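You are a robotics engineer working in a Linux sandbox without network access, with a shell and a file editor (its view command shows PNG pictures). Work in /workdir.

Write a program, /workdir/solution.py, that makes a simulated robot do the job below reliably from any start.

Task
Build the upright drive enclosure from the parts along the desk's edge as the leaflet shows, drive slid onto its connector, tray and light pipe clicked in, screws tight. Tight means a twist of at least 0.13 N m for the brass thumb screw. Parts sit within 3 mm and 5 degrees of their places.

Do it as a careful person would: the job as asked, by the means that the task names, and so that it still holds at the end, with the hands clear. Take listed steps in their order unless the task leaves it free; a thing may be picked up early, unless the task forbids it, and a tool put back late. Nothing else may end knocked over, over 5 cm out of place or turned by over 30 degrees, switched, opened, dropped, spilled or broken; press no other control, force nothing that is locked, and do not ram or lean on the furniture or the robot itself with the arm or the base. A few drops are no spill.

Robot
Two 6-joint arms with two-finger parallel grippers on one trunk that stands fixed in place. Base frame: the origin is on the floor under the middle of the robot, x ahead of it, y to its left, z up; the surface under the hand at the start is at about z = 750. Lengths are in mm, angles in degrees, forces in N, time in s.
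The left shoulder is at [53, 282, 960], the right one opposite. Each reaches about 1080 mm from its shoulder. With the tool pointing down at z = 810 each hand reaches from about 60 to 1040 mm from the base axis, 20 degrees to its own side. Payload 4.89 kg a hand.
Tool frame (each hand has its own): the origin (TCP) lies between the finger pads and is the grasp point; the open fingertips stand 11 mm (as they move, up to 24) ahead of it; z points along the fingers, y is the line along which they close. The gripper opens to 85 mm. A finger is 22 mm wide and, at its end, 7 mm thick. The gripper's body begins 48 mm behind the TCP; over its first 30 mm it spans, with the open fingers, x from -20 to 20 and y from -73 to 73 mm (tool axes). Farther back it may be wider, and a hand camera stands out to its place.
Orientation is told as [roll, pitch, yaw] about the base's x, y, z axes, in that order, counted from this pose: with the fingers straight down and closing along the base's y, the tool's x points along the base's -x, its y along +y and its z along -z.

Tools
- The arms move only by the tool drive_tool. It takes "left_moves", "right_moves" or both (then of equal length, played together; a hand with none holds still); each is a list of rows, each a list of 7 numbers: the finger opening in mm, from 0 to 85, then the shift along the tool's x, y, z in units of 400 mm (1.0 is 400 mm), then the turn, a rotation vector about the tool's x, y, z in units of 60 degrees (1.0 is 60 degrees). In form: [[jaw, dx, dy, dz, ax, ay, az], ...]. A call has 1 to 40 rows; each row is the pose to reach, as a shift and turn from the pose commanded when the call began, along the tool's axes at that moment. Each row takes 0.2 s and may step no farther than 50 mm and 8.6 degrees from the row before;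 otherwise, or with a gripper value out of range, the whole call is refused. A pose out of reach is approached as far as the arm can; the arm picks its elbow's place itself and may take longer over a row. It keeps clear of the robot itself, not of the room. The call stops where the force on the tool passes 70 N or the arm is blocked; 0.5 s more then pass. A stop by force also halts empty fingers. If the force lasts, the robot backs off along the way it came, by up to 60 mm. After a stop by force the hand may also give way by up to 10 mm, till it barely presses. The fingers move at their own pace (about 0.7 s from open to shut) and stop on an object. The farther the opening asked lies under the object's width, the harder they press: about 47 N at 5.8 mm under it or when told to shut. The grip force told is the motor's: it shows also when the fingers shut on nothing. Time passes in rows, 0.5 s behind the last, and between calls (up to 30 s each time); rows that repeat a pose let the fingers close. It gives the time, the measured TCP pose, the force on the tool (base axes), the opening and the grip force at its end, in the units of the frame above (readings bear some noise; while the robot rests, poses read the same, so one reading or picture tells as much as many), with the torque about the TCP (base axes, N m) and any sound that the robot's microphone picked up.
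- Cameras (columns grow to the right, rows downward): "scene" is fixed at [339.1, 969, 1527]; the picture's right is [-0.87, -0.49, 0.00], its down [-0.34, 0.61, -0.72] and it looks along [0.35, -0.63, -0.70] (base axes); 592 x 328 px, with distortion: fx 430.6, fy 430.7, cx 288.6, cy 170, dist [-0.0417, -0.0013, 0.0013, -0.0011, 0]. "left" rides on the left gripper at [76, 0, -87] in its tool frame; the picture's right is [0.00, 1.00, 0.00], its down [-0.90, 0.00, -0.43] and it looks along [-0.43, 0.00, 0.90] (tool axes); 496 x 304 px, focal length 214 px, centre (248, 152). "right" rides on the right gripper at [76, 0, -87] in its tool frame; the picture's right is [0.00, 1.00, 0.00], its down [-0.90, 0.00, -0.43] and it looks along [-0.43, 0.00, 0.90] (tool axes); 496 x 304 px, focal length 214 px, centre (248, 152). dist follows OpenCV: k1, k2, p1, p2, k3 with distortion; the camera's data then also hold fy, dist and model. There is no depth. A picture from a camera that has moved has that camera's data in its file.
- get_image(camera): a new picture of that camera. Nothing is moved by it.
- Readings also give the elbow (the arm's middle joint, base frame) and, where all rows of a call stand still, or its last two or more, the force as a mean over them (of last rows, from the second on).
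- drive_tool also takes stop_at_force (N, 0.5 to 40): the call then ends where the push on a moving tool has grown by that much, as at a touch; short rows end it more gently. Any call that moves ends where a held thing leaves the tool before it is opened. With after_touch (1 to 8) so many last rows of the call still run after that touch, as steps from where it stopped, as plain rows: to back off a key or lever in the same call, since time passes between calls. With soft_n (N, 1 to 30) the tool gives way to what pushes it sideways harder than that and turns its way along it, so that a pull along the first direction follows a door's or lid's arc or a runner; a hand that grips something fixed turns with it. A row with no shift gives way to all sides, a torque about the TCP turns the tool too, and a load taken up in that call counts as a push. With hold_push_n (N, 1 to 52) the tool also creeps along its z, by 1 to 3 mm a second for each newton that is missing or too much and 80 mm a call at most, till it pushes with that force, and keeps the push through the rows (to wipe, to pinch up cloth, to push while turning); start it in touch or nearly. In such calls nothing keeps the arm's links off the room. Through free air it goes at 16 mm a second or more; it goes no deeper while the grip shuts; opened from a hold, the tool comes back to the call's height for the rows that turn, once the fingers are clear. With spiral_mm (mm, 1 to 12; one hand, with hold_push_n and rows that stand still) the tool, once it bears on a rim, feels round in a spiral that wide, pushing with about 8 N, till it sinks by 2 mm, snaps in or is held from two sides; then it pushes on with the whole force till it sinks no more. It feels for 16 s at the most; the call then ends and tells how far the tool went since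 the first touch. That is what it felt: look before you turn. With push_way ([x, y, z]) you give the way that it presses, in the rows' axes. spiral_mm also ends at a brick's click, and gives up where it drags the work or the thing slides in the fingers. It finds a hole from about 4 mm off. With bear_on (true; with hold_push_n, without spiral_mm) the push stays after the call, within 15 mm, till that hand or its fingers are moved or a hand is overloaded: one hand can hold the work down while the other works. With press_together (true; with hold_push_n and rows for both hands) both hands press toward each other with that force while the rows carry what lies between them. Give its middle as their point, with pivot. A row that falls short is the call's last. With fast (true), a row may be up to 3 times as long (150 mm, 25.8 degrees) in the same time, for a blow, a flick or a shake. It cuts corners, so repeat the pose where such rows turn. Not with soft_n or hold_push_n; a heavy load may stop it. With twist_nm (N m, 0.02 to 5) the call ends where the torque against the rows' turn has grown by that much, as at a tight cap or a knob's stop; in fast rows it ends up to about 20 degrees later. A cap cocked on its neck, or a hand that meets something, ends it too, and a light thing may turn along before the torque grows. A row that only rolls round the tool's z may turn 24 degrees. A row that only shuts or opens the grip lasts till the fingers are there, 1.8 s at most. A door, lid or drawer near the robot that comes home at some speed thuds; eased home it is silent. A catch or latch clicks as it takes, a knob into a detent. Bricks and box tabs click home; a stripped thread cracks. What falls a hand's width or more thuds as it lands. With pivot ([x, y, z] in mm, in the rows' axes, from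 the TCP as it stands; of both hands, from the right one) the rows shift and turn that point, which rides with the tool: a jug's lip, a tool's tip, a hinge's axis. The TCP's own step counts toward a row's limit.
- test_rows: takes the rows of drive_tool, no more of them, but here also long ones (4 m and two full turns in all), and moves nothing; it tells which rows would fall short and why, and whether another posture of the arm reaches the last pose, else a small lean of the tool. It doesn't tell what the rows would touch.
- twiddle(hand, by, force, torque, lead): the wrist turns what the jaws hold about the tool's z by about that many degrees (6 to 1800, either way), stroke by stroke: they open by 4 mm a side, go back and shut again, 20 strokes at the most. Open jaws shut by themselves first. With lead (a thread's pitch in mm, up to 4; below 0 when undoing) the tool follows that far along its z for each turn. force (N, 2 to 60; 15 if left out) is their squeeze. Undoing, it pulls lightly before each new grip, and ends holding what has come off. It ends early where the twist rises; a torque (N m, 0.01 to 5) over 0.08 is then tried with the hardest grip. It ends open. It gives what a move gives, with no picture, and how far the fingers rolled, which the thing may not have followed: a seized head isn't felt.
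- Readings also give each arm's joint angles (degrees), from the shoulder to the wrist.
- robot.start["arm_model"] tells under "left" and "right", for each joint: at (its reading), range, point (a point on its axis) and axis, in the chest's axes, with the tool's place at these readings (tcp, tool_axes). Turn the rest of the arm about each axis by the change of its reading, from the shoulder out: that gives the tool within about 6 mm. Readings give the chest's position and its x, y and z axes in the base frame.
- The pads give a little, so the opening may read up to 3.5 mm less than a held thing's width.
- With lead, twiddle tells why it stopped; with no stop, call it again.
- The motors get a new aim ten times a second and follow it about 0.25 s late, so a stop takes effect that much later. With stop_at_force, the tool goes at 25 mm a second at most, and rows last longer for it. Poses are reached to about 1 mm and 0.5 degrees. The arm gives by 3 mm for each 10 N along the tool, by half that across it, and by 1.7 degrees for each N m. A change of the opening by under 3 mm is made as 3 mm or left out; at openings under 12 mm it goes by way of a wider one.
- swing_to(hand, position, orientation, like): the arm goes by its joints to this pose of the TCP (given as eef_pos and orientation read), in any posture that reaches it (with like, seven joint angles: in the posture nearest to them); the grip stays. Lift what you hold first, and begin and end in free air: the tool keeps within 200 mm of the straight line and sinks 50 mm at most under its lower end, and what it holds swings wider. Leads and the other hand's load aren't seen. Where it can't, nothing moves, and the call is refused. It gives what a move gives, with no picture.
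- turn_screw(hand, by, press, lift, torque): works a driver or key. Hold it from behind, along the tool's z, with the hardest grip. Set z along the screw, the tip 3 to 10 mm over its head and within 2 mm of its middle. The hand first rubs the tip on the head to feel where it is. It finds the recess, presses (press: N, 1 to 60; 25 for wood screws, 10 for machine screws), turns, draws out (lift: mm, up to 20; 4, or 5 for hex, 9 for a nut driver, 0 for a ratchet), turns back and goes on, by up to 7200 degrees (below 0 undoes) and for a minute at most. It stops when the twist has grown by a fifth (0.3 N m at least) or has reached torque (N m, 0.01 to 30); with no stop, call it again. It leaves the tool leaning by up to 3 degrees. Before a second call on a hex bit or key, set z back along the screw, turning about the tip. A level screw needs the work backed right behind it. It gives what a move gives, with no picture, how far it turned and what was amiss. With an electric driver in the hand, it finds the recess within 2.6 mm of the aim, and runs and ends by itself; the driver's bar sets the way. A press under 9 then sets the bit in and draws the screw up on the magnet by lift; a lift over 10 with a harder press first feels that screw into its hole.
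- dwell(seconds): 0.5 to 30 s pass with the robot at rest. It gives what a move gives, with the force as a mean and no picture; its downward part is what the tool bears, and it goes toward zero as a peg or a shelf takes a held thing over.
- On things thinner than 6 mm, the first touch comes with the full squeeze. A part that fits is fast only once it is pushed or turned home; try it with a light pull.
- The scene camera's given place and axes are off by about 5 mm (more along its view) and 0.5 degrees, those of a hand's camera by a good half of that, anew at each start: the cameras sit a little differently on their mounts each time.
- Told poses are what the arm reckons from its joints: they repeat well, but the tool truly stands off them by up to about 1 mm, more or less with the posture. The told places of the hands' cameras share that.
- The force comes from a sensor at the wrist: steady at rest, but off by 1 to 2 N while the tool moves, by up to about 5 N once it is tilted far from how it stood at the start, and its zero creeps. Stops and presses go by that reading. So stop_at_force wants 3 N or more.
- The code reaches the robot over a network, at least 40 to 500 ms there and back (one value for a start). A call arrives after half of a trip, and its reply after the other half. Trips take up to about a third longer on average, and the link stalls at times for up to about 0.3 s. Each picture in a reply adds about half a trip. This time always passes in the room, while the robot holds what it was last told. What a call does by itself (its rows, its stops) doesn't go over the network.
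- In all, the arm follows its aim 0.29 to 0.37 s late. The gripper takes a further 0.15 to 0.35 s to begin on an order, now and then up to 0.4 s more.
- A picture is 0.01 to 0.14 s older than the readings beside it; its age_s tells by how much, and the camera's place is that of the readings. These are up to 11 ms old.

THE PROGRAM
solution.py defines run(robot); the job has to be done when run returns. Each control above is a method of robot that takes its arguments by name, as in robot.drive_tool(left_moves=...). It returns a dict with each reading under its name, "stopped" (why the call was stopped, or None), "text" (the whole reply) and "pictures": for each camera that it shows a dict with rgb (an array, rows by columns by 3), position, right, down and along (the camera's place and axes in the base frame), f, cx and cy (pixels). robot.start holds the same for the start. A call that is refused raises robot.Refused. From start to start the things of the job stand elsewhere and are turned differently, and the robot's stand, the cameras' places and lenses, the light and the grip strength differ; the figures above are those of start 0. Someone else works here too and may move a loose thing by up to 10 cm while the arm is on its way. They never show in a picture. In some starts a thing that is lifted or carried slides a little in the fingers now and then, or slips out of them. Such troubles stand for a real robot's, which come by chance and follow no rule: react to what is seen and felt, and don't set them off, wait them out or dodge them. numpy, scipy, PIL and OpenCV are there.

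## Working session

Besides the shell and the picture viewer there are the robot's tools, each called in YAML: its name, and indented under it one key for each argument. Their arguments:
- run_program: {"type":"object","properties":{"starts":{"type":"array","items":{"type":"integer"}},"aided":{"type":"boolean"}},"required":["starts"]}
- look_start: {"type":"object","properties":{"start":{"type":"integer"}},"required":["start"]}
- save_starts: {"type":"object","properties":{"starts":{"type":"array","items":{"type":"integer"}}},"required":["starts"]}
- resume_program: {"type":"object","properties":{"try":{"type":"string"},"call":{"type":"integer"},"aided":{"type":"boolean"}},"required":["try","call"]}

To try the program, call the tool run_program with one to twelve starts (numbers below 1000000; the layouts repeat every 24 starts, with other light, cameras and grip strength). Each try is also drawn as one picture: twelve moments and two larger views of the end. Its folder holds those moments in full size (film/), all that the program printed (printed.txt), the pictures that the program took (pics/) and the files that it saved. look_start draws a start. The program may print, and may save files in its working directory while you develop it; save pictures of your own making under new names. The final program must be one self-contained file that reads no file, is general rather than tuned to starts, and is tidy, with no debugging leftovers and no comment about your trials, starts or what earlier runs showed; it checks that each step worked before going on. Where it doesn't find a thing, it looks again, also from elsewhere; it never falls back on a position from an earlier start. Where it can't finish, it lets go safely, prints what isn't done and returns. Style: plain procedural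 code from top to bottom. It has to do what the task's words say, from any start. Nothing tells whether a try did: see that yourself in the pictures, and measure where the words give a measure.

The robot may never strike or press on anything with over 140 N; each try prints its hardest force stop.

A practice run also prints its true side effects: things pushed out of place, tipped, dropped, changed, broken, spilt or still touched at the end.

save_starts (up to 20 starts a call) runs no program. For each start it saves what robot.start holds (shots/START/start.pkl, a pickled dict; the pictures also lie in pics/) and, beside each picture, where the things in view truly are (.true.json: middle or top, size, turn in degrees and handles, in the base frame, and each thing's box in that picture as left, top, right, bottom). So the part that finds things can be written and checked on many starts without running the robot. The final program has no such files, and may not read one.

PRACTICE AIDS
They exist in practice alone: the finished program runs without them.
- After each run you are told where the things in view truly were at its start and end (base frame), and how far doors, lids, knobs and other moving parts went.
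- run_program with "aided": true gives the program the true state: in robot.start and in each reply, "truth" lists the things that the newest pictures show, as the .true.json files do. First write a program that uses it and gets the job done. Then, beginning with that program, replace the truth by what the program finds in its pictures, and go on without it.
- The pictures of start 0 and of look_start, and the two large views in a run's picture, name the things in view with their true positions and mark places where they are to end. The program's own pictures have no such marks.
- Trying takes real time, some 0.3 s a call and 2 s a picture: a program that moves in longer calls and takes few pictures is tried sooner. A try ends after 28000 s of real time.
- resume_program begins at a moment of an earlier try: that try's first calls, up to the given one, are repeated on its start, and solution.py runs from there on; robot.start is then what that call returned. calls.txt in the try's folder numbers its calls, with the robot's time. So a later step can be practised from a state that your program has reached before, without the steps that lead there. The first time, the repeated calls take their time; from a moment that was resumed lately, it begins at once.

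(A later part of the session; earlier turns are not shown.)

run_program:
  starts: [0,1,2,3,4,5,6,7,8,9,10,11]
  aided: true

```text
start 0: the program ran to its end; ended at 2835 s after 938 calls; force stops 1, the hardest at 72 N; side effects: none; picture: runs/035_start0/film.png
truly, at the start (base frame, mm): enclosure stand middle [886.0, -18.0, 758.0], turned -81.0 degrees; damper pad middle [820.0, 158.0, 755.0], turned -102.0 degrees; damper pad middle [732.0, -89.0, 755.0], turned 161.0 degrees; bridge board middle [762.0, -326.0, 802.0], turned 0.0 degrees; locking wedge middle [762.0, -280.0, 806.0], turned -90.0 degrees; drive rail middle [753.0, 44.0, 757.0], turned -108.0 degrees; upright sleeve middle [884.0, 200.0, 810.0], turned -89.0 degrees; upright tray middle [890.0, -300.0, 769.0], turned -92.0 degrees; archive drive middle [734.0, 217.0, 805.0], turned -9.0 degrees; brass thumb screw middle [844.0, -152.0, 761.0], turned 127.0 degrees; brass thumb screw middle [720.0, -171.0, 760.0], turned 81.0 degrees; light pipe middle [704.0, -266.0, 756.0], turned 146.0 degrees; archive drive holder middle [734.0, 217.0, 761.0], turned -99.0 degrees; enclosure parts holder middle [762.0, -235.0, 760.0], turned -90.0 degrees; rail holder middle [802.0, -10.0, 755.0], turned -90.0 degrees; enclosure leaflet middle [861.0, 580.0, 883.0], turned -89.0 degrees
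truly, at the end (base frame, mm): enclosure stand middle [860.0, -36.0, 758.0], turned -92.0 degrees; upright sleeve middle [860.0, -36.0, 829.0], turned -92.0 degrees; upright tray middle [860.0, -36.0, 823.0], turned -92.0 degrees; brass thumb screw middle [856.0, -140.0, 889.0], turned -4.0 degrees; brass thumb screw middle [864.0, 67.0, 889.0], turned -147.0 degrees
truly, parts that move: screw box lid turns from 0 (shut) to 150 (open) degrees: -0 at the start, -0 to -0 on the way, -0 at the end; black enclosure power switch turns from -12 (shut) to 12 (open) degrees: -12 at the start, -12 to -12 on the way, -12 at the end
414 Setback: the drive does not go onto its connector. connect<finish<advance<advance<<genexpr>
645 Setback: the screw is not where it was. track<track<inspect<pick_up<advance<advance<<genexpr>
730 Setback: the screw has left the hand. check_grip<look_past<put_down<advance<advance<<genexpr>
938 The enclosure is built.

start 1: the program ran to its end; ended at 745 s after 277 calls; force stops 0; side effects: none; picture: runs/035_start1/film.png
truly, at the start (base frame, mm): enclosure stand middle [911.0, -6.0, 758.0], turned -18.0 degrees; damper pad middle [902.0, -177.0, 755.0], turned 46.0 degrees; damper pad middle [706.0, 49.0, 755.0], turned 38.0 degrees; bridge board middle [756.0, -322.0, 802.0], turned 0.0 degrees; locking wedge middle [755.0, -276.0, 806.0], turned -90.0 degrees; drive rail middle [760.0, 7.0, 763.0], turned -90.0 degrees; upright sleeve middle [881.0, 201.0, 810.0], turned -92.0 degrees; upright tray middle [898.0, -373.0, 769.0], turned -109.0 degrees; archive drive middle [788.0, 188.0, 805.0], turned 7.0 degrees; brass thumb screw middle [696.0, -127.0, 761.0], turned 37.0 degrees; brass thumb screw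 middle [711.0, -72.0, 761.0], turned 80.0 degrees; light pipe middle [774.0, -374.0, 756.0], turned -95.0 degrees; enclosure parts holder middle [755.0, -231.0, 760.0], turned -90.0 degrees; archive drive holder middle [788.0, 188.0, 761.0], turned -83.0 degrees; rail holder middle [761.0, 7.0, 755.0], turned -90.0 degrees
truly, at the end (base frame, mm): enclosure stand middle [836.0, -7.0, 758.0], turned -75.0 degrees; damper pad middle [944.0, 153.0, 755.0], turned 97.0 degrees; damper pad middle [846.0, -45.0, 769.0], turned -74.0 degrees; bridge board middle [756.0, -322.0, 802.0], turned 0.0 degrees; locking wedge middle [755.0, -276.0, 806.0], turned -90.0 degrees; drive rail middle [760.0, 7.0, 763.0], turned -90.0 degrees; upright sleeve middle [810.0, 323.0, 810.0], turned -1.0 degrees; upright tray middle [836.0, -7.0, 823.0], turned -75.0 degrees; archive drive middle [788.0, 188.0, 805.0], turned 7.0 degrees; brass thumb screw middle [696.0, -127.0, 761.0], turned 37.0 degrees; brass thumb screw middle [711.0, -72.0, 761.0], turned 80.0 degrees; light pipe middle [774.0, -374.0, 756.0], turned -95.0 degrees; archive drive holder middle [788.0, 188.0, 761.0], turned -83.0 degrees; enclosure leaflet middle [828.0, 601.0, 883.0], turned -77.0 degrees; rail holder middle [761.0, 7.0, 755.0], turned -90.0 degrees
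truly, parts that move: screw box lid turns from 0 (shut) to 150 (open) degrees: -0 at the start, -0 to -0 on the way, -0 at the end
272 Setback: the sleeve does not come down on the desk. put_down<advance<advance<<genexpr>
272 Setback: there is no room to put the sleeve down. free_hands
272 Setback: there is no room to put the sleeve down. free_hands
272 Setback: there is no room to put the sleeve down. free_hands
277 Not fitted: pad, board, drive, wedge, rail, sleeve, screw, screw, pipe.

start 2: the program ran to its end; ended at 1455 s after 526 calls; force stops 0; side effects: none; picture: runs/035_start2/film.png
truly, at the start (base frame, mm): enclosure stand middle [922.0, 59.0, 758.0], turned -92.0 degrees; damper pad middle [814.0, 399.0, 755.0], turned 52.0 degrees; bridge board middle [724.0, -268.0, 802.0], turned -10.0 degrees; locking wedge middle [732.0, -223.0, 806.0], turned -100.0 degrees; drive rail middle [735.0, 67.0, 757.0], turned 89.0 degrees; upright sleeve middle [879.0, 303.0, 810.0], turned -88.0 degrees; upright tray middle [904.0, -244.0, 769.0], turned -111.0 degrees; archive drive middle [724.0, 305.0, 805.0], turned 5.0 degrees; brass thumb screw middle [816.0, -22.0, 761.0], turned 137.0 degrees; brass thumb screw middle [848.0, -230.0, 761.0], turned -53.0 degrees; light pipe middle [811.0, -69.0, 756.0], turned 31.0 degrees; enclosure parts holder middle [740.0, -179.0, 760.0], turned -100.0 degrees; archive drive holder middle [725.0, 305.0, 761.0], turned -85.0 degrees; rail holder middle [802.0, 90.0, 755.0], turned -90.0 degrees
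truly, at the end (base frame, mm): enclosure stand middle [723.0, 102.0, 758.0], turned -89.0 degrees; damper pad middle [722.0, 164.0, 769.0], turned 1.0 degrees; damper pad middle [726.0, 45.0, 773.0], turned -179.0 degrees; damper pad middle [724.0, 92.0, 773.0], turned -179.0 degrees; bridge board middle [724.0, -268.0, 802.0], turned -10.0 degrees; locking wedge middle [732.0, -223.0, 806.0], turned -100.0 degrees; drive rail middle [792.0, -407.0, 757.0], turned -30.0 degrees; upright sleeve middle [904.0, -1.0, 810.0], turned -90.0 degrees; upright tray middle [723.0, 102.0, 823.0], turned -89.0 degrees; archive drive middle [724.0, 305.0, 805.0], turned 5.0 degrees; brass thumb screw middle [816.0, -22.0, 761.0], turned 137.0 degrees; brass thumb screw middle [848.0, -230.0, 761.0], turned -53.0 degrees; light pipe middle [811.0, -69.0, 756.0], turned 31.0 degrees
truly, parts that move: screw box lid turns from 0 (shut) to 150 (open) degrees: -0 at the start, -0 to -0 on the way, -0 at the end; black enclosure power switch turns from -12 (shut) to 12 (open) degrees: -12 at the start, -12 to -12 on the way, -12 at the end
46 Setback: the right arm was stopped on its way. travel<put_down<advance<advance<<genexpr>
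180 Setback: the right arm was stopped on its way. travel<fit_in<advance<advance<<genexpr>
379 Setback: the left arm was stopped on its way. travel<fit_in<advance<advance<<genexpr>
522 Setback: the pad does not drop into its pocket. level_pad<finish<advance<advance<<genexpr>
526 Not fitted: pad, pad, board, drive, wedge, rail, sleeve, screw, screw, pipe.

start 3: the program ran to its end; ended at 2350 s after 731 calls; force stops 0; side effects: none; picture: runs/035_start3/film.png
truly, at the start (base frame, mm): enclosure stand middle [911.0, 119.0, 758.0], turned 6.0 degrees; damper pad middle [940.0, 2.0, 755.0], turned 158.0 degrees; damper pad middle [888.0, -45.0, 755.0], turned 150.0 degrees; bridge board middle [754.0, -236.0, 802.0], turned -1.0 degrees; locking wedge middle [755.0, -190.0, 806.0], turned -92.0 degrees; drive rail middle [728.0, 143.0, 756.0], turned 87.0 degrees; upright sleeve middle [884.0, 331.0, 810.0], turned -90.0 degrees; upright tray middle [906.0, -262.0, 769.0], turned -97.0 degrees; archive drive middle [780.0, 318.0, 805.0], turned -4.0 degrees; brass thumb screw middle [777.0, 0.0, 761.0], turned -92.0 degrees; brass thumb screw middle [716.0, 8.0, 761.0], turned -155.0 degrees; light pipe middle [929.0, -103.0, 756.0], turned -85.0 degrees; enclosure parts holder middle [757.0, -145.0, 760.0], turned -92.0 degrees; archive drive holder middle [780.0, 318.0, 761.0], turned -94.0 degrees; rail holder middle [764.0, 123.0, 755.0], turned -106.0 degrees
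truly, at the end (base frame, mm): enclosure stand middle [816.0, 74.0, 758.0], turned -104.0 degrees; upright sleeve middle [815.0, 73.0, 829.0], turned -104.0 degrees; upright tray middle [816.0, 74.0, 823.0], turned -104.0 degrees; brass thumb screw middle [841.0, 174.0, 889.0], turned 149.0 degrees; light pipe middle [798.0, 7.0, 887.0], turned 146.0 degrees
truly, parts that move: screw box lid turns from 0 (shut) to 150 (open) degrees: -0 at the start, -0 to -0 on the way, -0 at the end
731 The enclosure is built.

start 4: the program ran to its end; ended at 2033 s after 667 calls; force stops 0; side effects: none; picture: runs/035_start4/film.png
truly, at the start (base frame, mm): enclosure stand middle [845.0, 48.0, 760.0], turned -14.0 degrees; damper pad middle [640.0, 108.0, 755.0], turned 113.0 degrees; damper pad middle [594.0, -61.0, 755.0], turned 51.0 degrees; damper pad middle [826.0, 153.0, 755.0], turned 120.0 degrees; bridge board middle [662.0, -276.0, 802.0], turned 0.0 degrees; locking wedge middle [662.0, -230.0, 806.0], turned -90.0 degrees; drive rail middle [708.0, 69.0, 763.0], turned -75.0 degrees; upright sleeve middle [848.0, 268.0, 812.0], turned 19.0 degrees; upright tray middle [818.0, -210.0, 769.0], turned 27.0 degrees; archive drive middle [648.0, 287.0, 805.0], turned 12.0 degrees; brass thumb screw middle [608.0, -192.0, 761.0], turned -140.0 degrees; brass thumb screw middle [703.0, -368.0, 761.0], turned 151.0 degrees; light pipe middle [739.0, -51.0, 756.0], turned -44.0 degrees; archive drive holder middle [648.0, 287.0, 761.0], turned -78.0 degrees; enclosure parts holder middle [662.0, -185.0, 760.0], turned -90.0 degrees; rail holder middle [709.0, 69.0, 755.0], turned -75.0 degrees
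truly, at the end (base frame, mm): enclosure stand middle [809.0, -5.0, 758.0], turned -60.0 degrees; upright sleeve middle [809.0, -5.0, 829.0], turned -60.0 degrees; upright tray middle [809.0, -5.0, 823.0], turned -60.0 degrees; brass thumb screw middle [757.0, 85.0, 889.0], turned -145.0 degrees; light pipe middle [843.0, -63.0, 887.0], turned -178.0 degrees; enclosure leaflet middle [749.0, 619.0, 883.0], turned -85.0 degrees; archive drive holder middle [648.0, 287.0, 761.0], turned -78.0 degrees
truly, parts that move: screw box lid turns from 0 (shut) to 150 (open) degrees: -0 at the start, -0 to -0 on the way, -0 at the end; black enclosure power switch turns from -12 (shut) to 12 (open) degrees: -12 at the start, -12 to -12 on the way, -12 at the end
667 The enclosure is built.

start 5: the program ran to its end; ended at 2043 s after 612 calls; force stops 0; side effects: none; picture: runs/035_start5/film.png
truly, at the start (base frame, mm): enclosure stand middle [858.0, -96.0, 758.0], turned -92.0 degrees; damper pad middle [766.0, -205.0, 755.0], turned -143.0 degrees; damper pad middle [690.0, -139.0, 755.0], turned -62.0 degrees; damper pad middle [774.0, 52.0, 755.0], turned -131.0 degrees; bridge board middle [704.0, -421.0, 802.0], turned 5.0 degrees; locking wedge middle [700.0, -376.0, 806.0], turned -85.0 degrees; drive rail middle [754.0, -65.0, 763.0], turned -95.0 degrees; upright sleeve middle [841.0, 126.0, 810.0], turned -82.0 degrees; upright tray middle [838.0, -450.0, 769.0], turned 95.0 degrees; archive drive middle [682.0, 59.0, 805.0], turned -5.0 degrees; brass thumb screw middle [696.0, -524.0, 761.0], turned 6.0 degrees; brass thumb screw middle [796.0, -262.0, 761.0], turned 150.0 degrees; light pipe middle [734.0, -525.0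, 756.0], turned 23.0 degrees; enclosure parts holder middle [696.0, -331.0, 760.0], turned -85.0 degrees; archive drive holder middle [682.0, 59.0, 761.0], turned -95.0 degrees; rail holder middle [755.0, -65.0, 755.0], turned -95.0 degrees
truly, at the end (base frame, mm): enclosure stand middle [849.0, -131.0, 758.0], turned -60.0 degrees; upright sleeve middle [849.0, -131.0, 829.0], turned -60.0 degrees; upright tray middle [849.0, -131.0, 823.0], turned -60.0 degrees; brass thumb screw middle [901.0, -221.0, 889.0], turned -4.0 degrees; brass thumb screw middle [797.0, -41.0, 889.0], turned 177.0 degrees; light pipe middle [882.0, -190.0, 887.0], turned -151.0 degrees; enclosure leaflet middle [772.0, 496.0, 883.0], turned -80.0 degrees; enclosure parts holder middle [696.0, -331.0, 760.0], turned -85.0 degrees
truly, parts that move: screw box lid turns from 0 (shut) to 150 (open) degrees: -0 at the start, -0 to -0 on the way, -0 at the end; black enclosure power switch turns from -12 (shut) to 12 (open) degrees: -12 at the start, -12 to -12 on the way, -12 at the end
612 The enclosure is built.

start 6: the program ran to its end; ended at 434 s after 137 calls; force stops 0; side effects: none; picture: runs/035_start6/film.png
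truly, at the start (base frame, mm): enclosure stand middle [903.0, -45.0, 758.0], turned -77.0 degrees; damper pad middle [937.0, -334.0, 755.0], turned 149.0 degrees; damper pad middle [847.0, -346.0, 755.0], turned -145.0 degrees; bridge board middle [751.0, -361.0, 802.0], turned 0.0 degrees; locking wedge middle [751.0, -316.0, 806.0], turned -90.0 degrees; drive rail middle [887.0, -209.0, 757.0], turned -38.0 degrees; upright sleeve middle [875.0, 168.0, 810.0], turned -90.0 degrees; upright tray middle [849.0, -511.0, 769.0], turned -169.0 degrees; archive drive middle [777.0, 163.0, 805.0], turned -10.0 degrees; brass thumb screw middle [735.0, -21.0, 761.0], turned -5.0 degrees; light pipe middle [728.0, -104.0, 756.0], turned -29.0 degrees; archive drive holder middle [777.0, 163.0, 761.0], turned -100.0 degrees; enclosure leaflet middle [828.0, 538.0, 883.0], turned -80.0 degrees; rail holder middle [802.0, -60.0, 755.0], turned -90.0 degrees
truly, at the end (base frame, mm): enclosure stand middle [903.0, -45.0, 758.0], turned -77.0 degrees; damper pad middle [937.0, -334.0, 755.0], turned 149.0 degrees; damper pad middle [847.0, -346.0, 755.0], turned -145.0 degrees; bridge board middle [751.0, -361.0, 802.0], turned 0.0 degrees; locking wedge middle [751.0, -316.0, 806.0], turned -90.0 degrees; drive rail middle [887.0, -209.0, 757.0], turned -38.0 degrees; upright sleeve middle [875.0, 168.0, 810.0], turned -90.0 degrees; upright tray middle [849.0, -511.0, 769.0], turned -169.0 degrees; archive drive middle [777.0, 163.0, 805.0], turned -10.0 degrees; brass thumb screw middle [735.0, -21.0, 761.0], turned -5.0 degrees; brass thumb screw middle [806.0, -274.0, 761.0], turned 132.0 degrees; light pipe middle [728.0, -104.0, 756.0], turned -29.0 degrees
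truly, parts that move: screw box lid turns from 0 (shut) to 150 (open) degrees: -0 at the start, -0 to -0 on the way, -0 at the end
33 Setback: there is no room to build. choose_site
67 Setback: there is no room to build. choose_site
101 Setback: there is no room to build. choose_site
135 Setback: there is no room to build. choose_site
137 Not fitted: stand, tray, pad, pad, pad, board, drive, wedge, rail, sleeve, screw, screw, pipe.

start 7: the program ran to its end; ended at 2275 s after 683 calls; force stops 0; side effects: none; picture: runs/035_start7/film.png
truly, at the start (base frame, mm): enclosure stand middle [848.0, 61.0, 758.0], turned 88.0 degrees; damper pad middle [735.0, -85.0, 755.0], turned -108.0 degrees; damper pad middle [799.0, -145.0, 755.0], turned 155.0 degrees; bridge board middle [678.0, -214.0, 802.0], turned 4.0 degrees; locking wedge middle [675.0, -169.0, 806.0], turned -86.0 degrees; drive rail middle [774.0, 53.0, 757.0], turned -88.0 degrees; upright sleeve middle [832.0, 267.0, 810.0], turned -85.0 degrees; upright tray middle [894.0, -206.0, 813.0], turned -93.0 degrees; archive drive middle [726.0, 274.0, 805.0], turned 10.0 degrees; brass thumb screw middle [764.0, -282.0, 761.0], turned -72.0 degrees; brass thumb screw middle [685.0, 126.0, 761.0], turned -19.0 degrees; light pipe middle [806.0, -83.0, 756.0], turned 177.0 degrees; enclosure parts holder middle [671.0, -124.0, 760.0], turned -86.0 degrees; archive drive holder middle [726.0, 274.0, 761.0], turned -80.0 degrees; rail holder middle [752.0, 40.0, 755.0], turned -90.0 degrees
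truly, at the end (base frame, mm): enclosure stand middle [818.0, 20.0, 758.0], turned 88.0 degrees; upright sleeve middle [817.0, 20.0, 829.0], turned 87.0 degrees; upright tray middle [818.0, 20.0, 823.0], turned 87.0 degrees; brass thumb screw middle [813.0, -84.0, 889.0], turned -57.0 degrees; brass thumb screw middle [822.0, 124.0, 889.0], turned -30.0 degrees; light pipe middle [820.0, 88.0, 887.0], turned -167.0 degrees; enclosure leaflet middle [789.0, 635.0, 883.0], turned -80.0 degrees
truly, parts that move: screw box lid turns from 0 (shut) to 150 (open) degrees: -0 at the start, -0 to -0 on the way, -0 at the end; black enclosure power switch turns from -12 (shut) to 12 (open) degrees: -12 at the start, -12 to -12 on the way, -12 at the end
66 Setback: the jaws did not shut squarely on the stand. grasp<pick_up<advance<advance<<genexpr>
683 The enclosure is built.

start 8: the program ran to its end; ended at 2447 s after 799 calls; force stops 0; side effects: none; picture: runs/035_start8/film.png
truly, at the start (base frame, mm): enclosure stand middle [905.0, 180.0, 758.0], turned 124.0 degrees; damper pad middle [736.0, 75.0, 755.0], turned 145.0 degrees; damper pad middle [946.0, 28.0, 755.0], turned -3.0 degrees; damper pad middle [710.0, -327.0, 755.0], turned -103.0 degrees; bridge board middle [730.0, -190.0, 802.0], turned -3.0 degrees; locking wedge middle [732.0, -145.0, 806.0], turned -93.0 degrees; drive rail middle [799.0, 89.0, 763.0], turned -91.0 degrees; upright sleeve middle [947.0, 364.0, 812.0], turned -36.0 degrees; upright tray middle [856.0, -239.0, 769.0], turned -94.0 degrees; archive drive middle [739.0, 292.0, 805.0], turned -13.0 degrees; brass thumb screw middle [700.0, 169.0, 761.0], turned -38.0 degrees; brass thumb screw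 middle [749.0, 127.0, 761.0], turned -134.0 degrees; light pipe middle [801.0, -87.0, 756.0], turned 70.0 degrees; archive drive holder middle [739.0, 292.0, 761.0], turned -103.0 degrees; enclosure parts holder middle [734.0, -100.0, 760.0], turned -93.0 degrees; rail holder middle [800.0, 89.0, 755.0], turned -91.0 degrees
truly, at the end (base frame, mm): enclosure stand middle [861.0, -2.0, 758.0], turned -90.0 degrees; upright sleeve middle [862.0, -1.0, 829.0], turned -90.0 degrees; upright tray middle [861.0, -2.0, 823.0], turned -90.0 degrees; brass thumb screw middle [861.0, 102.0, 889.0], turned -83.0 degrees; brass thumb screw middle [862.0, -106.0, 889.0], turned -177.0 degrees; light pipe middle [862.0, -69.0, 887.0], turned 149.0 degrees
truly, parts that move: screw box lid turns from 0 (shut) to 150 (open) degrees: -0 at the start, -0 to -0 on the way, -0 at the end; black enclosure power switch turns from -12 (shut) to 12 (open) degrees: -12 at the start, -12 to -12 on the way, -12 at the end
47 Setback: the left arm was stopped on its way. travel<put_down<advance<advance<<genexpr>
578 Setback: the sleeve did not come along. pick_up<advance<advance<<genexpr>
799 The enclosure is built.

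start 9: the program ran to its end; ended at 2504 s after 801 calls; force stops 0; side effects: none; picture: runs/035_start9/film.png
truly, at the start (base frame, mm): enclosure stand middle [828.0, 35.0, 758.0], turned 11.0 degrees; damper pad middle [591.0, 221.0, 755.0], turned 172.0 degrees; damper pad middle [618.0, 42.0, 755.0], turned 90.0 degrees; damper pad middle [617.0, 95.0, 755.0], turned 52.0 degrees; bridge board middle [662.0, -276.0, 802.0], turned 0.0 degrees; locking wedge middle [662.0, -230.0, 806.0], turned -90.0 degrees; drive rail middle [677.0, 39.0, 763.0], turned -81.0 degrees; upright sleeve middle [837.0, 238.0, 812.0], turned 34.0 degrees; upright tray middle [784.0, -151.0, 769.0], turned 102.0 degrees; archive drive middle [670.0, 233.0, 805.0], turned -11.0 degrees; brass thumb screw middle [604.0, -116.0, 761.0], turned -22.0 degrees; brass thumb screw middle [709.0, -356.0, 761.0], turned -62.0 degrees; light pipe middle [705.0, -182.0, 756.0], turned 109.0 degrees; enclosure parts holder middle [662.0, -185.0, 760.0], turned -90.0 degrees; archive drive holder middle [670.0, 233.0, 761.0], turned -101.0 degrees; enclosure leaflet middle [752.0, 615.0, 883.0], turned -86.0 degrees
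truly, at the end (base frame, mm): enclosure stand middle [774.0, 65.0, 758.0], turned -120.0 degrees; upright sleeve middle [774.0, 66.0, 829.0], turned -121.0 degrees; upright tray middle [774.0, 65.0, 823.0], turned -121.0 degrees; brass thumb screw middle [828.0, 154.0, 889.0], turned -30.0 degrees; brass thumb screw middle [721.0, -25.0, 889.0], turned -81.0 degrees; enclosure leaflet middle [752.0, 615.0, 883.0], turned -86.0 degrees
truly, parts that move: screw box lid turns from 0 (shut) to 150 (open) degrees: -0 at the start, -0 to -0 on the way, -0 at the end; black enclosure power switch turns from -12 (shut) to 12 (open) degrees: -12 at the start, -12 to -12 on the way, -12 at the end
48 Setback: the left arm was stopped on its way. travel<put_down<advance<advance<<genexpr>
311 Setback: the jaws did not shut squarely on the pad. grasp<pick_up<advance<advance<<genexpr>
801 The enclosure is built.

start 10: the program ran to its end; ended at 2380 s after 801 calls; force stops 0; side effects: none; picture: runs/035_start10/film.png
truly, at the start (base frame, mm): enclosure stand middle [872.0, -4.0, 759.0], turned 39.0 degrees; damper pad middle [861.0, -123.0, 755.0], turned 128.0 degrees; damper pad middle [679.0, 15.0, 755.0], turned 128.0 degrees; damper pad middle [845.0, 137.0, 755.0], turned -15.0 degrees; bridge board middle [746.0, -347.0, 802.0], turned -1.0 degrees; locking wedge middle [747.0, -301.0, 806.0], turned -91.0 degrees; drive rail middle [671.0, -211.0, 757.0], turned 99.0 degrees; upright sleeve middle [892.0, 226.0, 812.0], turned 15.0 degrees; upright tray middle [869.0, -278.0, 769.0], turned 92.0 degrees; archive drive middle [685.0, 150.0, 805.0], turned -10.0 degrees; brass thumb screw middle [745.0, 35.0, 761.0], turned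 144.0 degrees; brass thumb screw middle [874.0, -127.0, 771.0], turned 20.0 degrees; light pipe middle [660.0, -341.0, 756.0], turned 14.0 degrees; archive drive holder middle [685.0, 150.0, 761.0], turned -100.0 degrees; enclosure parts holder middle [748.0, -256.0, 760.0], turned -91.0 degrees; rail holder middle [752.0, -60.0, 755.0], turned -90.0 degrees
truly, at the end (base frame, mm): enclosure stand middle [826.0, 44.0, 758.0], turned -87.0 degrees; upright sleeve middle [826.0, 43.0, 829.0], turned -87.0 degrees; upright tray middle [826.0, 44.0, 823.0], turned -87.0 degrees; brass thumb screw middle [831.0, -60.0, 889.0], turned 98.0 degrees; light pipe middle [830.0, -25.0, 887.0], turned 153.0 degrees; enclosure leaflet middle [807.0, 515.0, 883.0], turned -87.0 degrees
truly, parts that move: screw box lid turns from 0 (shut) to 150 (open) degrees: -0 at the start, -0 to -0 on the way, -0 at the end; black enclosure power switch turns from -12 (shut) to 12 (open) degrees: -12 at the start, -12 to -12 on the way, -12 at the end
87 Setback: the stand did not come along. pick_up<advance<advance<<genexpr>
801 The enclosure is built.

start 11: the program ran to its end; ended at 2234 s after 693 calls; force stops 0; side effects: none; picture: runs/035_start11/film.png
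truly, at the start (base frame, mm): enclosure stand middle [933.0, 109.0, 760.0], turned -47.0 degrees; damper pad middle [857.0, -163.0, 755.0], turned 111.0 degrees; damper pad middle [811.0, -23.0, 755.0], turned 98.0 degrees; bridge board middle [740.0, -259.0, 802.0], turned -8.0 degrees; locking wedge middle [746.0, -213.0, 806.0], turned -98.0 degrees; drive rail middle [802.0, 68.0, 763.0], turned -72.0 degrees; upright sleeve middle [875.0, 319.0, 810.0], turned -90.0 degrees; upright tray middle [934.0, -124.0, 813.0], turned -103.0 degrees; archive drive middle [733.0, 326.0, 805.0], turned 4.0 degrees; brass thumb screw middle [760.0, -26.0, 761.0], turned 39.0 degrees; brass thumb screw middle [747.0, 103.0, 761.0], turned 171.0 degrees; light pipe middle [796.0, 258.0, 756.0], turned -111.0 degrees; archive drive holder middle [733.0, 326.0, 761.0], turned -86.0 degrees; enclosure parts holder middle [752.0, -169.0, 760.0], turned -98.0 degrees; rail holder middle [802.0, 90.0, 755.0], turned -90.0 degrees
truly, at the end (base frame, mm): enclosure stand middle [723.0, 97.0, 758.0], turned -91.0 degrees; upright sleeve middle [723.0, 96.0, 829.0], turned -91.0 degrees; upright tray middle [723.0, 97.0, 823.0], turned -91.0 degrees; brass thumb screw middle [725.0, 201.0, 889.0], turned -61.0 degrees; brass thumb screw middle [721.0, -7.0, 889.0], turned -171.0 degrees; light pipe middle [721.0, 28.0, 887.0], turned 150.0 degrees
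truly, parts that move: black enclosure power switch turns from -12 (shut) to 12 (open) degrees: -12 at the start, -12 to -12 on the way, -12 at the end
693 The enclosure is built.
```

```bash
cd /workdir; grep -A2 . /tmp/mon.txt | sed -n '31,33p;91,93p'; for s in 0 1 2 3 4 5 6 7 8 9 10 11; do echo == $s $(tail -1 runs/035_start$s/log.txt); grep -B1 -E "left the tool|thud" runs/035_start$s/log.txt | sed 's/, / /g; s/  */ /g' | cut -c1-200; grep APPLIED runs/035_start$s/log.txt | sed 's/  */ /g' | cut -c1-200; done
```

```text
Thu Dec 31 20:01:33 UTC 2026
Mem:            3984        1500        2353          13         361        2484
 20:01:33 up 10:01,  0 users,  load average: 11.04, 9.83, 5.59
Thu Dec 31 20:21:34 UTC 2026
Mem:            3984        1284        2313          13         630        2700
 20:21:34 up 10:21,  0 users,  load average: 0.46, 1.02, 2.62
== 0 938 END cpu 225
719 inhand screw [-0. -0. -0. -0. 0. -0.] 0.02 [-1.9 0. -1.1 -0. 0. 0. ] 0.09 TRUE-mid [ -0.6 0.3 -24.8] yaw -135 tilt 0
720 . put_down>line_up>settle r 3 [716.5 8.6 800.2] [0.6 54.5 150.4] F [0.5 -1.2 -2.8] w 0.0 stopped in row 1 (right hand): the held thing left the tool
== 1 277 END cpu 134
80 inhand tray [-0.3 0.1 0.4 0. 1.4 0.1] 0.66 [-0.7 0.1 0.7 -0.1 1.5 0.1] 0.67 APPLIED TRUE-mid [ 0.5 0.2 -0.8] yaw 60 tilt 2
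256 inhand sleeve [-0.4 0.1 0.2 -0.1 1. -0.1] 0.48 [-0.6 0.1 1.1 -0.1 2.9 -0. ] 0.68 APPLIED TRUE-mid [0.1 0.1 0.4] yaw 0 tilt 3
268 inhand sleeve [ 1.3 -0. -0.2 0.1 0.9 0. ] 0.18 [2.2 0. 9. 0. 2.3 0. ] 0.35 APPLIED TRUE-mid [-0.2 -1. -6.2] yaw 0 tilt 2
== 2 526 END cpu 266
45 . <genexpr>>pick_up r 8 [734.2 14.9 816.0] [0.0 0.2 88.8] F [0.3 0.1 -0.4] w 12.2
46 . <genexpr>>put_down>travel r 39 [736.0 9.8 951.1] [-0.1 0.1 87.7] F [0.1 0.2 0.3] w 0.0 stopped in row 8 (right hand): the held thing left the tool
--
179 . <genexpr>>pick_up r 8 [835.3 -507.0 820.7] [0.0 7.8 0.0] F [0.0 -0.2 -1.6] w 34.6
180 . <genexpr>>fit_in>travel r 40 [835.5 -506.9 930.1] [0.1 7.9 0.0] F [-0.3 0.6 0.8] w 1.9 heard: thud stopped in row 6 (right hand): the held thing left the tool
--
378 . <genexpr>>pick_up l 8 [938.7 359.5 816.1] [0.1 -7.6 8.6] F [-0.4 -0.6 -1.6] w 22.7
379 . <genexpr>>fit_in>travel l 35 [724.9 59.7 828.6] [0.1 -7.6 -89.3] F [0.2 -0.2 0.2] w 0.0 stopped in row 35 (left hand): the held thing left the tool
154 inhand tray [-0.9 -0. 0.8 -0.1 0.7 -0.1] 0.56 [-1.1 -0.1 1.4 -0. 1. -0.1] 0.61 APPLIED TRUE-mid [ 0.1 -0.3 -0.9] yaw -180 tilt 1
247 inhand tray [ 0.2 0.2 -0. -0. -0.3 0.4] 0.39 [-0.2 -0. 1.9 -0. -3.3 0. ] 0.55 APPLIED TRUE-mid [-0.2 0.6 -0.8] yaw -89 tilt 3
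== 3 731 END cpu 216
== 4 667 END cpu 175
122 inhand tray [-0.1 -0. 0.3 -0.1 0.5 -0.1] 0.51 [-0.6 0. 1.2 -0. 3.7 0. ] 0.62 APPLIED TRUE-mid [0.8 0.5 0.9] yaw 90 tilt 0
== 5 612 END cpu 183
99 inhand tray [ 0.3 -0.1 0.6 -0.1 -0. 0. ] 0.46 [-1.9 -0. 2.3 0.1 2.7 -0.1] 0.62 APPLIED TRUE-mid [-1.7 0.6 -1.2] yaw 90 tilt 0
== 6 137 END cpu 59
== 7 683 END cpu 251
== 8 799 END cpu 227
46 . <genexpr>>pick_up l 7 [941.8 27.6 812.3] [0.0 -15.1 -2.7] F [0.0 0.2 -1.0] w 22.7
47 . <genexpr>>put_down>travel l 38 [905.6 210.7 952.8] [0.0 -13.7 35.4] F [-0.8 -0.3 -1.0] w 0.0 heard: thud stopped in row 22 (left hand): the held thing left the tool
--
574 . pick_up>grasp>set_jaws l 4 [939.4 368.5 874.6] [1.3 -30.8 -36.5] F [1.4 0.0 0.9] w 40.5
575 . <genexpr>>pick_up l 8 [939.8 368.4 909.9] [0.9 -30.7 -36.3] F [1.8 0.1 -0.1] w 29.2 stopped in row 8 (left hand): the held thing left the tool
646 inhand sleeve [ 0.8 -0. 1.1 0. 0.8 0.1] 0.10 [ 1.6 -0.1 5.1 -0.1 -0.5 -0.1] 0.74 APPLIED TRUE-mid [0.8 1.6 0.9] yaw -90 tilt 1
== 9 801 END cpu 264
47 . <genexpr>>pick_up l 8 [817.9 33.1 813.1] [0.1 0.2 100.7] F [-0.1 -0.2 -7.0] w 60.0
48 . <genexpr>>put_down>travel l 31 [802.0 65.3 871.0] [-0.2 0.0 19.7] F [0.3 0.0 -0.2] w 49.2 stopped in row 19 (left hand): the held thing left the tool
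--
310 . pick_up>grasp>settle l 1 [590.6 220.5 781.8] [0.0 0.0 -8.4] F [0.3 -0.3 -0.9] w 36.3
311 . pick_up>grasp>set_jaws l 4 [590.4 220.5 783.8] [0.0 0.0 -8.4] F [0.7 0.0 -0.4] w 0.0 stopped in row 2 (left hand): the held thing left the tool
636 inhand sleeve [ 0.2 -0. 2.2 -0. -0.3 -0.1] 0.54 [-1.1 -0.1 3.4 -0. -0.1 -0.1] 0.75 APPLIED TRUE-mid [ 0.7 1.4 -0.5] yaw -120 tilt 0
== 10 801 END cpu 362
83 . pick_up>grasp>set_jaws r 4 [864.7 -12.5 779.3] [-0.3 0.0 128.7] F [1.0 0.4 -0.4] w 60.0
84 . <genexpr>>pick_up r 7 [864.5 -12.0 811.6] [-0.4 0.0 128.7] F [0.5 0.1 -0.6] w 22.8 stopped in row 7 (right hand): the held thing left the tool
== 11 693 END cpu 177
```

View /workdir/runs/035_start3/film.png

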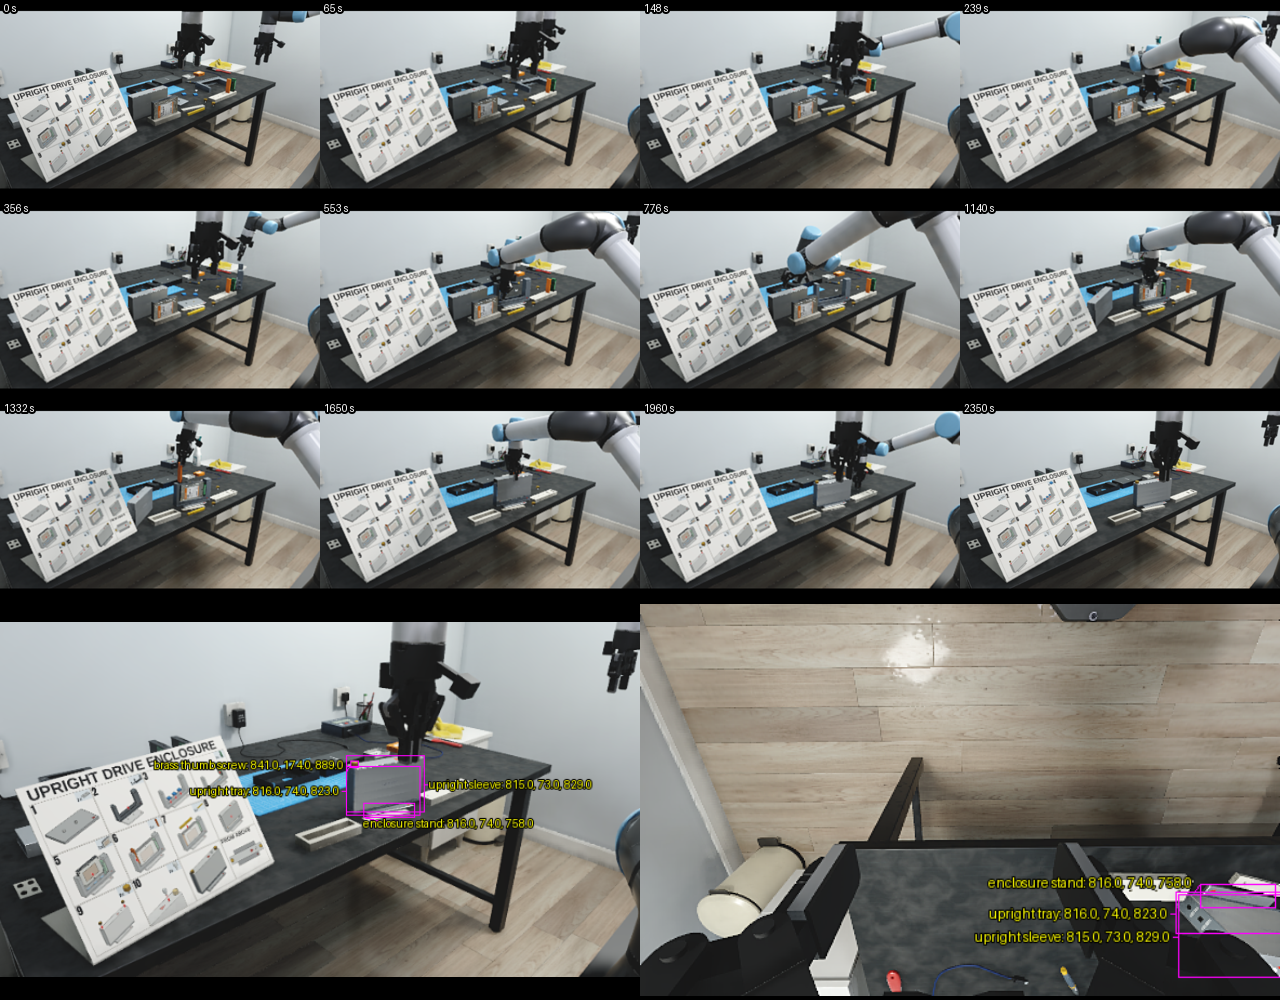

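```bash
cd /workdir && dev/lg 035_start0 375 470 'connect|misfit|track|!!|MOVE|confirm' | grep -v "settle\|travel" | cut -c1-200
```

```text
385 track tray 0.76 moved [-0. -0.3 -0. -0.1 0.1 -0. ] (860.6 -40.3 760.0 yaw -89.8 up [-0. 0.]) TRUE-mid [-0.6 0.4 -0. ] yaw -90 tilt 0
385 misfit drive [ 0.6 0.2 -0.3 0.1 -0. -0. ] ['.54' '.55'] [ 0.6 0.2 -0.5 0.9 0. -0. ] 0.55 TRUE-mid [ 0.6 -0.6 0.2] yaw 0 tilt 90
387 confirm tray True [ 0.2 -0.1 0. -0. 0.1 -0.1] 0.64 [ 0.2 -0.2 0.1 -0. 0.1 -0.1] 0.64 [-0.1 0. 0.1 -0. 0. 0.1] 0.65
389 . connect>grasp>feel r 8 [861.3 -140.6 890.2] [0.1 0.2 90.5] F [-0.9 -0.2 -0.4] w 46.0
390 . connect>grasp>set_jaws r 4 [861.2 -140.7 890.3] [0.1 0.2 90.5] F [-0.9 0.0 -0.3] w 34.8
394 confirm drive True [ 0.2 0.1 -0.3 -0. 0. 0.2] 0.61 [ 0.2 0. -0.4 -0. 0. 0.2] 0.62 [ 0.3 -0.1 -0.4 0. 0. 0.2] 0.59
396 . connect>grasp>feel l 8 [860.0 27.9 867.3] [0.1 -9.8 -89.5] F [-0.6 -0.7 0.4] w 38.0
397 . connect>grasp>set_jaws l 4 [860.8 28.6 867.3] [0.1 -9.7 -89.6] F [-1.1 0.4 0.6] w 26.0
398 . finish>connect>press l 10 hold=8 [861.0 22.0 867.5] [0.1 -9.6 -89.6] F [-2.5 5.5 0.5] w 26.0
399 . finish>connect>press l 10 hold=8 [861.0 21.7 867.8] [0.0 -9.4 -89.5] F [-2.9 8.6 1.3] w 26.0
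400 . finish>connect>press l 10 hold=12 [860.9 21.5 867.4] [0.2 -9.5 -89.7] F [-3.3 12.9 2.8] w 26.0
401 . finish>connect>press l 10 hold=17 [861.1 20.2 867.5] [0.2 -9.5 -89.7] F [-3.1 16.1 4.9] w 26.0
402 . finish>connect>press l 10 hold=22 [861.3 18.9 867.7] [-0.2 -9.5 -89.4] F [-4.4 20.3 6.7] w 26.0
403 . finish>connect>press l 10 hold=27 [861.7 17.4 868.2] [-0.2 -9.4 -89.4] F [-5.2 24.8 7.8] w 26.0
404 . finish>connect>press l 10 hold=33 [861.8 14.9 868.6] [-0.1 -9.4 -89.4] F [-5.9 31.3 11.2] w 26.0
405 . finish>connect>press l 10 hold=39 [862.3 12.7 869.6] [0.0 -9.1 -89.4] F [-6.3 36.2 13.2] w 26.0
406 . finish>connect>press l 10 hold=45 [862.8 10.8 869.5] [0.0 -10.0 -89.4] F [-6.6 41.9 16.4] w 26.0
407 . finish>connect>press l 10 hold=52 [863.4 0.7 868.6] [0.0 -9.6 -89.5] F [-6.3 43.5 17.8] w 26.0
408 . finish>connect>press l 10 hold=52 [863.3 -8.2 865.7] [0.0 -9.7 -89.5] F [-7.3 43.0 17.2] w 26.0
409 . finish>connect>press l 8 hold=1 [861.6 -2.0 862.0] [0.3 -11.8 -89.4] F [0.1 3.2 -0.3] w 26.0
410 . finish>connect>press l 8 hold=1 [861.4 -1.1 861.8] [0.2 -11.8 -89.5] F [-0.8 1.2 0.0] w 26.0
411 . connect>let_go>set_jaws l 4 [860.6 -1.7 861.7] [0.2 -11.8 -89.5] F [-0.2 -0.4 -0.4] w 38.4
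412 . finish>connect>let_go l 6 [860.6 7.8 906.2] [0.2 -11.8 -89.5] F [-0.5 -0.3 -0.7] w 38.4
413 . connect>let_go>set_jaws r 4 [862.3 -143.3 890.0] [0.1 0.3 90.3] F [-0.8 -0.3 -1.2] w 46.8
414 . finish>connect>let_go r 6 [861.2 -140.5 935.4] [0.1 0.3 90.3] F [-0.7 0.0 -1.0] w 46.8
414 !! Setback: the drive does not go onto its connector. connect<finish<advance<advance<<genexpr>
461 track tray 0.77 moved [-1.5 0.1 0.4 0.1 -0. -0.4] (862.3 -43.4 760.1 yaw -89.8 up [-0. 0.1]) TRUE-mid [-0.2 0.4 -0.1] yaw -90 tilt 0
461 misfit drive [-0.7 -0.1 -0.3 0.1 0.1 0.2] ['.59' '.60'] [-0.8 -0.1 -0.5 0.8 0.1 0.2] 0.60 TRUE-mid [-1.1 0.9 0. ] yaw 0 tilt 90
463 confirm tray True [-0.1 -0.1 0.2 -0. 0. 0. ] 0.68 [-0.1 -0.3 0.5 -0.1 0. 0. ] 0.68 [-0.1 -0. 0.1 -0. 0. 0. ] 0.64
467 . connect>grasp>feel r 8 [862.2 -143.6 890.5] [-0.1 -0.2 90.2] F [-0.4 0.2 -1.0] w 46.0
468 . connect>grasp>set_jaws r 4 [862.3 -143.6 890.8] [-0.1 -0.3 90.2] F [-0.2 0.2 -0.8] w 34.4
```

```bash
cd /workdir && for s in 3 4 5 7 8 9 10 11; do echo == $s; grep -E "connect>press" runs/035_start$s/log.txt | grep -B1 -A2 -E "snap|click" | sed 's/, / /g; s/  */ /g; s/. finish>connect>press//' | cut -c1-130; done; dev/lg 035_start1 252 277 | cut -c1-170
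```

```text
== 3
440  l 10 hold=27 [829.7 128.1 865.9] [0.3 0.5 -104.9] F [5.9 25.2 6.1] w 26.0
441  l 10 hold=33 [829.5 125.5 865.9] [0.2 0.4 -104.7] F [7.3 29.1 6.5] w 26.0 heard: snap
442  l 8 hold=1 [829.5 126.7 865.7] [0.3 -0.7 -104.8] F [1.1 0.8 2.5] w 26.0
443  l 8 hold=1 [829.5 127.0 865.7] [0.3 -0.8 -104.8] F [0.1 0.5 3.8] w 26.0
== 4
403  l 10 hold=33 [784.0 41.4 865.3] [-0.1 0.4 -59.9] F [-16.2 22.9 11.3] w 26.0
404  l 10 hold=39 [784.9 39.1 865.5] [0.0 0.2 -59.8] F [-20.2 28.8 14.0] w 26.0 heard: snap
405  l 8 hold=1 [783.3 40.7 865.4] [0.4 -0.8 -59.6] F [0.5 0.8 4.2] w 26.0
406  l 8 hold=1 [783.1 40.8 865.4] [0.3 -0.9 -59.5] F [0.5 0.4 4.0] w 26.0
== 5
376  l 10 hold=39 [823.4 -83.9 867.0] [0.0 -9.5 -60.8] F [-20.2 30.0 9.9] w 25.8
377  l 10 hold=45 [824.5 -86.1 866.9] [0.0 -9.5 -60.8] F [-25.4 34.7 13.1] w 25.8 heard: snap
378  l 8 hold=1 [822.2 -84.4 867.0] [0.3 -10.8 -60.5] F [0.7 1.2 4.1] w 25.8
379  l 8 hold=1 [822.1 -84.2 867.0] [0.3 -10.9 -60.5] F [0.5 0.9 3.7] w 25.8
== 7
442  r 10 hold=39 [817.5 -31.3 865.3] [0.3 0.1 87.3] F [-5.7 -36.1 11.4] w 25.8
443  r 10 hold=45 [817.9 -27.9 865.4] [0.3 0.0 87.3] F [-7.5 -42.5 13.3] w 25.8 heard: snap
444  r 8 hold=1 [815.9 -31.7 865.5] [0.0 -1.6 87.1] F [1.2 -2.6 1.0] w 25.8
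445  r 8 hold=1 [815.9 -32.9 865.3] [0.1 -1.6 87.2] F [0.9 -3.2 1.6] w 25.8
== 8
476  l 10 hold=33 [862.6 51.0 866.6] [0.0 0.4 -90.1] F [-3.4 31.4 8.3] w 25.9
477  l 10 hold=39 [862.8 48.3 866.6] [0.0 0.3 -90.2] F [-2.1 36.4 10.7] w 25.9 heard: snap
478  l 8 hold=1 [861.2 50.8 866.7] [0.5 -0.9 -90.1] F [2.1 1.5 4.0] w 25.9
479  l 8 hold=1 [861.2 51.6 866.5] [0.2 -1.0 -90.1] F [1.3 0.9 2.6] w 25.9
== 9
535  l 10 hold=22 [807.9 120.6 866.7] [0.0 0.7 -119.9] F [11.0 17.6 3.6] w 26.0
536  l 10 hold=27 [806.8 118.6 866.7] [-0.1 0.6 -120.0] F [11.7 22.9 5.3] w 26.0 heard: snap
537  l 8 hold=1 [807.5 119.5 866.5] [0.0 -0.1 -120.0] F [1.2 0.5 1.8] w 26.0
538  l 8 hold=1 [807.6 119.6 866.5] [0.0 -0.2 -120.0] F [1.2 0.5 2.0] w 26.0
== 10
543  l 10 hold=22 [820.3 90.2 866.0] [0.2 0.6 -90.4] F [-1.0 21.2 4.0] w 26.0
544  l 10 hold=27 [820.6 87.6 865.8] [0.2 0.4 -90.2] F [0.4 25.7 6.1] w 26.0 heard: snap
545  l 8 hold=1 [820.1 88.9 865.9] [0.4 -0.2 -90.3] F [2.1 1.2 2.1] w 26.0
546  l 8 hold=1 [820.1 89.0 865.9] [0.4 -0.3 -90.3] F [2.1 1.6 2.0] w 26.0
== 11
413  l 10 hold=33 [725.1 151.2 866.4] [0.1 0.7 -90.9] F [-1.5 32.2 9.9] w 26.0
414  l 10 hold=39 [725.1 148.3 866.5] [0.1 0.5 -90.8] F [-3.3 35.5 12.2] w 26.0 heard: snap
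415  l 8 hold=1 [724.4 150.8 866.5] [0.3 -0.6 -90.9] F [2.1 1.3 0.9] w 26.0
416  l 8 hold=1 [724.1 151.8 866.4] [0.2 -0.6 -90.8] F [0.3 1.1 2.2] w 26.0
252 . pick_up>grasp>settle l 1 [883.3 276.9 862.5] [-0.3 -0.2 -92.5] F [0.5 -0.2 -0.3] w 52.9
253 . pick_up>grasp>set_jaws l 4 [883.3 276.8 862.5] [-0.3 -0.2 -92.4] F [-0.1 0.3 0.3] w 40.3
254 . <genexpr>>pick_up l 8 [883.2 277.1 898.0] [-0.3 0.2 -92.4] F [0.3 0.4 -3.6] w 40.3
255 . <genexpr>>put_down>travel l 39 [736.0 322.8 886.4] [-0.4 -0.2 0.3] F [0.2 0.5 -3.0] w 40.3
256 inhand sleeve [-0.4 0.1 0.2 -0.1 1. -0.1] 0.48 [-0.6 0.1 1.1 -0.1 2.9 -0. ] 0.68 APPLIED TRUE-mid [0.1 0.1 0.4] yaw 0 tilt 3
257 . put_down>line_up>settle l 2 [736.0 324.4 879.6] [-0.1 -3.2 -0.3] F [-1.8 -0.4 1.9] w 40.3
258 . put_down>line_up>settle l 1 [735.3 324.5 879.6] [-0.1 -3.1 -0.3] F [0.0 0.9 6.1] w 40.3
259 . put_down>line_up>settle l 1 [735.3 324.5 879.6] [-0.1 -3.3 -0.3] F [-0.7 -0.3 8.7] w 40.3
260 . put_down>line_up>settle l 1 [735.3 324.4 879.5] [0.0 -3.4 -0.2] F [-2.0 2.3 12.7] w 40.3
261 . put_down>line_up>settle l 1 [735.3 324.4 879.4] [0.0 -3.4 -0.2] F [-1.6 1.9 15.7] w 40.3
262 . put_down>line_up>settle l 1 [735.3 324.4 879.3] [0.0 -3.6 -0.2] F [0.8 2.5 18.1] w 40.3
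263 . put_down>line_up>settle l 1 [735.3 324.4 879.3] [0.0 -3.7 -0.2] F [0.8 3.5 21.7] w 40.3
264 . put_down>line_up>settle l 1 [735.2 324.4 879.2] [0.0 -3.9 -0.2] F [5.4 3.2 25.4] w 40.3
265 . put_down>line_up>settle l 1 [735.1 324.4 879.2] [0.0 -4.0 -0.2] F [8.6 3.9 29.1] w 40.3
266 . <genexpr>>put_down>feel l 13 [734.4 324.2 879.3] [0.1 -4.3 -0.2] F [0.7 0.0 1.2] w 40.3 stop 3: force
267 . <genexpr>>put_down>travel l 6 [736.1 324.4 887.7] [0.1 -2.8 0.3] F [-0.1 -0.2 -3.3] w 40.3
268 inhand sleeve [ 1.3 -0. -0.2 0.1 0.9 0. ] 0.18 [2.2 0. 9. 0. 2.3 0. ] 0.35 APPLIED TRUE-mid [-0.2 -1. -6.2] yaw 0 tilt 2
269 . put_down>line_up>settle l 1 [736.4 324.3 886.7] [-0.2 -5.4 -0.3] F [-0.1 0.0 -3.3] w 40.3
270 . put_down>line_up>settle l 1 [736.4 324.2 886.7] [-0.2 -5.4 -0.2] F [0.2 0.2 -3.0] w 40.3
271 . put_down>line_up>settle l 1 [735.7 324.9 887.9] [-0.2 -5.5 -0.2] F [0.0 0.0 -3.4] w 40.3
272 . <genexpr>>put_down>feel l 14 [735.5 324.8 879.8] [-0.2 -5.4 -0.2] F [0.3 0.7 -2.3] w 40.3 stop 8: force
272 !! Setback: the sleeve does not come down on the desk. put_down<advance<advance<<genexpr>
272 !! Setback: there is no room to put the sleeve down. free_hands
272 !! Setback: there is no room to put the sleeve down. free_hands
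272 !! Setback: there is no room to put the sleeve down. free_hands
273 . _run_module_as_main>_run_code>give_up l 33 [735.6 324.8 879.8] [-0.2 -5.4 -0.2] F [-0.1 0.1 -2.0] w 40.3 stop 3: force
274 . give_up>let_go>set_jaws l 4 [735.5 324.8 879.8] [-0.2 -5.4 -0.2] F [-0.6 0.1 0.4] w 52.9
275 . _run_code>give_up>let_go l 6 [731.3 324.6 924.4] [-0.2 -5.4 -0.2] F [0.0 0.1 -0.5] w 52.9
276 . _run_module_as_main>_run_code>give_up l 7 [730.8 324.8 1059.8] [-0.2 -5.4 -0.2] F [-0.4 0.2 -0.3] w 52.9
277 . _run_module_as_main>_run_code>give_up r 1 [450.3 -470.4 1080.1] [0.2 0.0 0.4] F [-0.6 -0.4 0.4] w 85.1
277 !! Not fitted: pad board drive wedge rail sleeve screw screw pipe. 
277 END cpu 134
```

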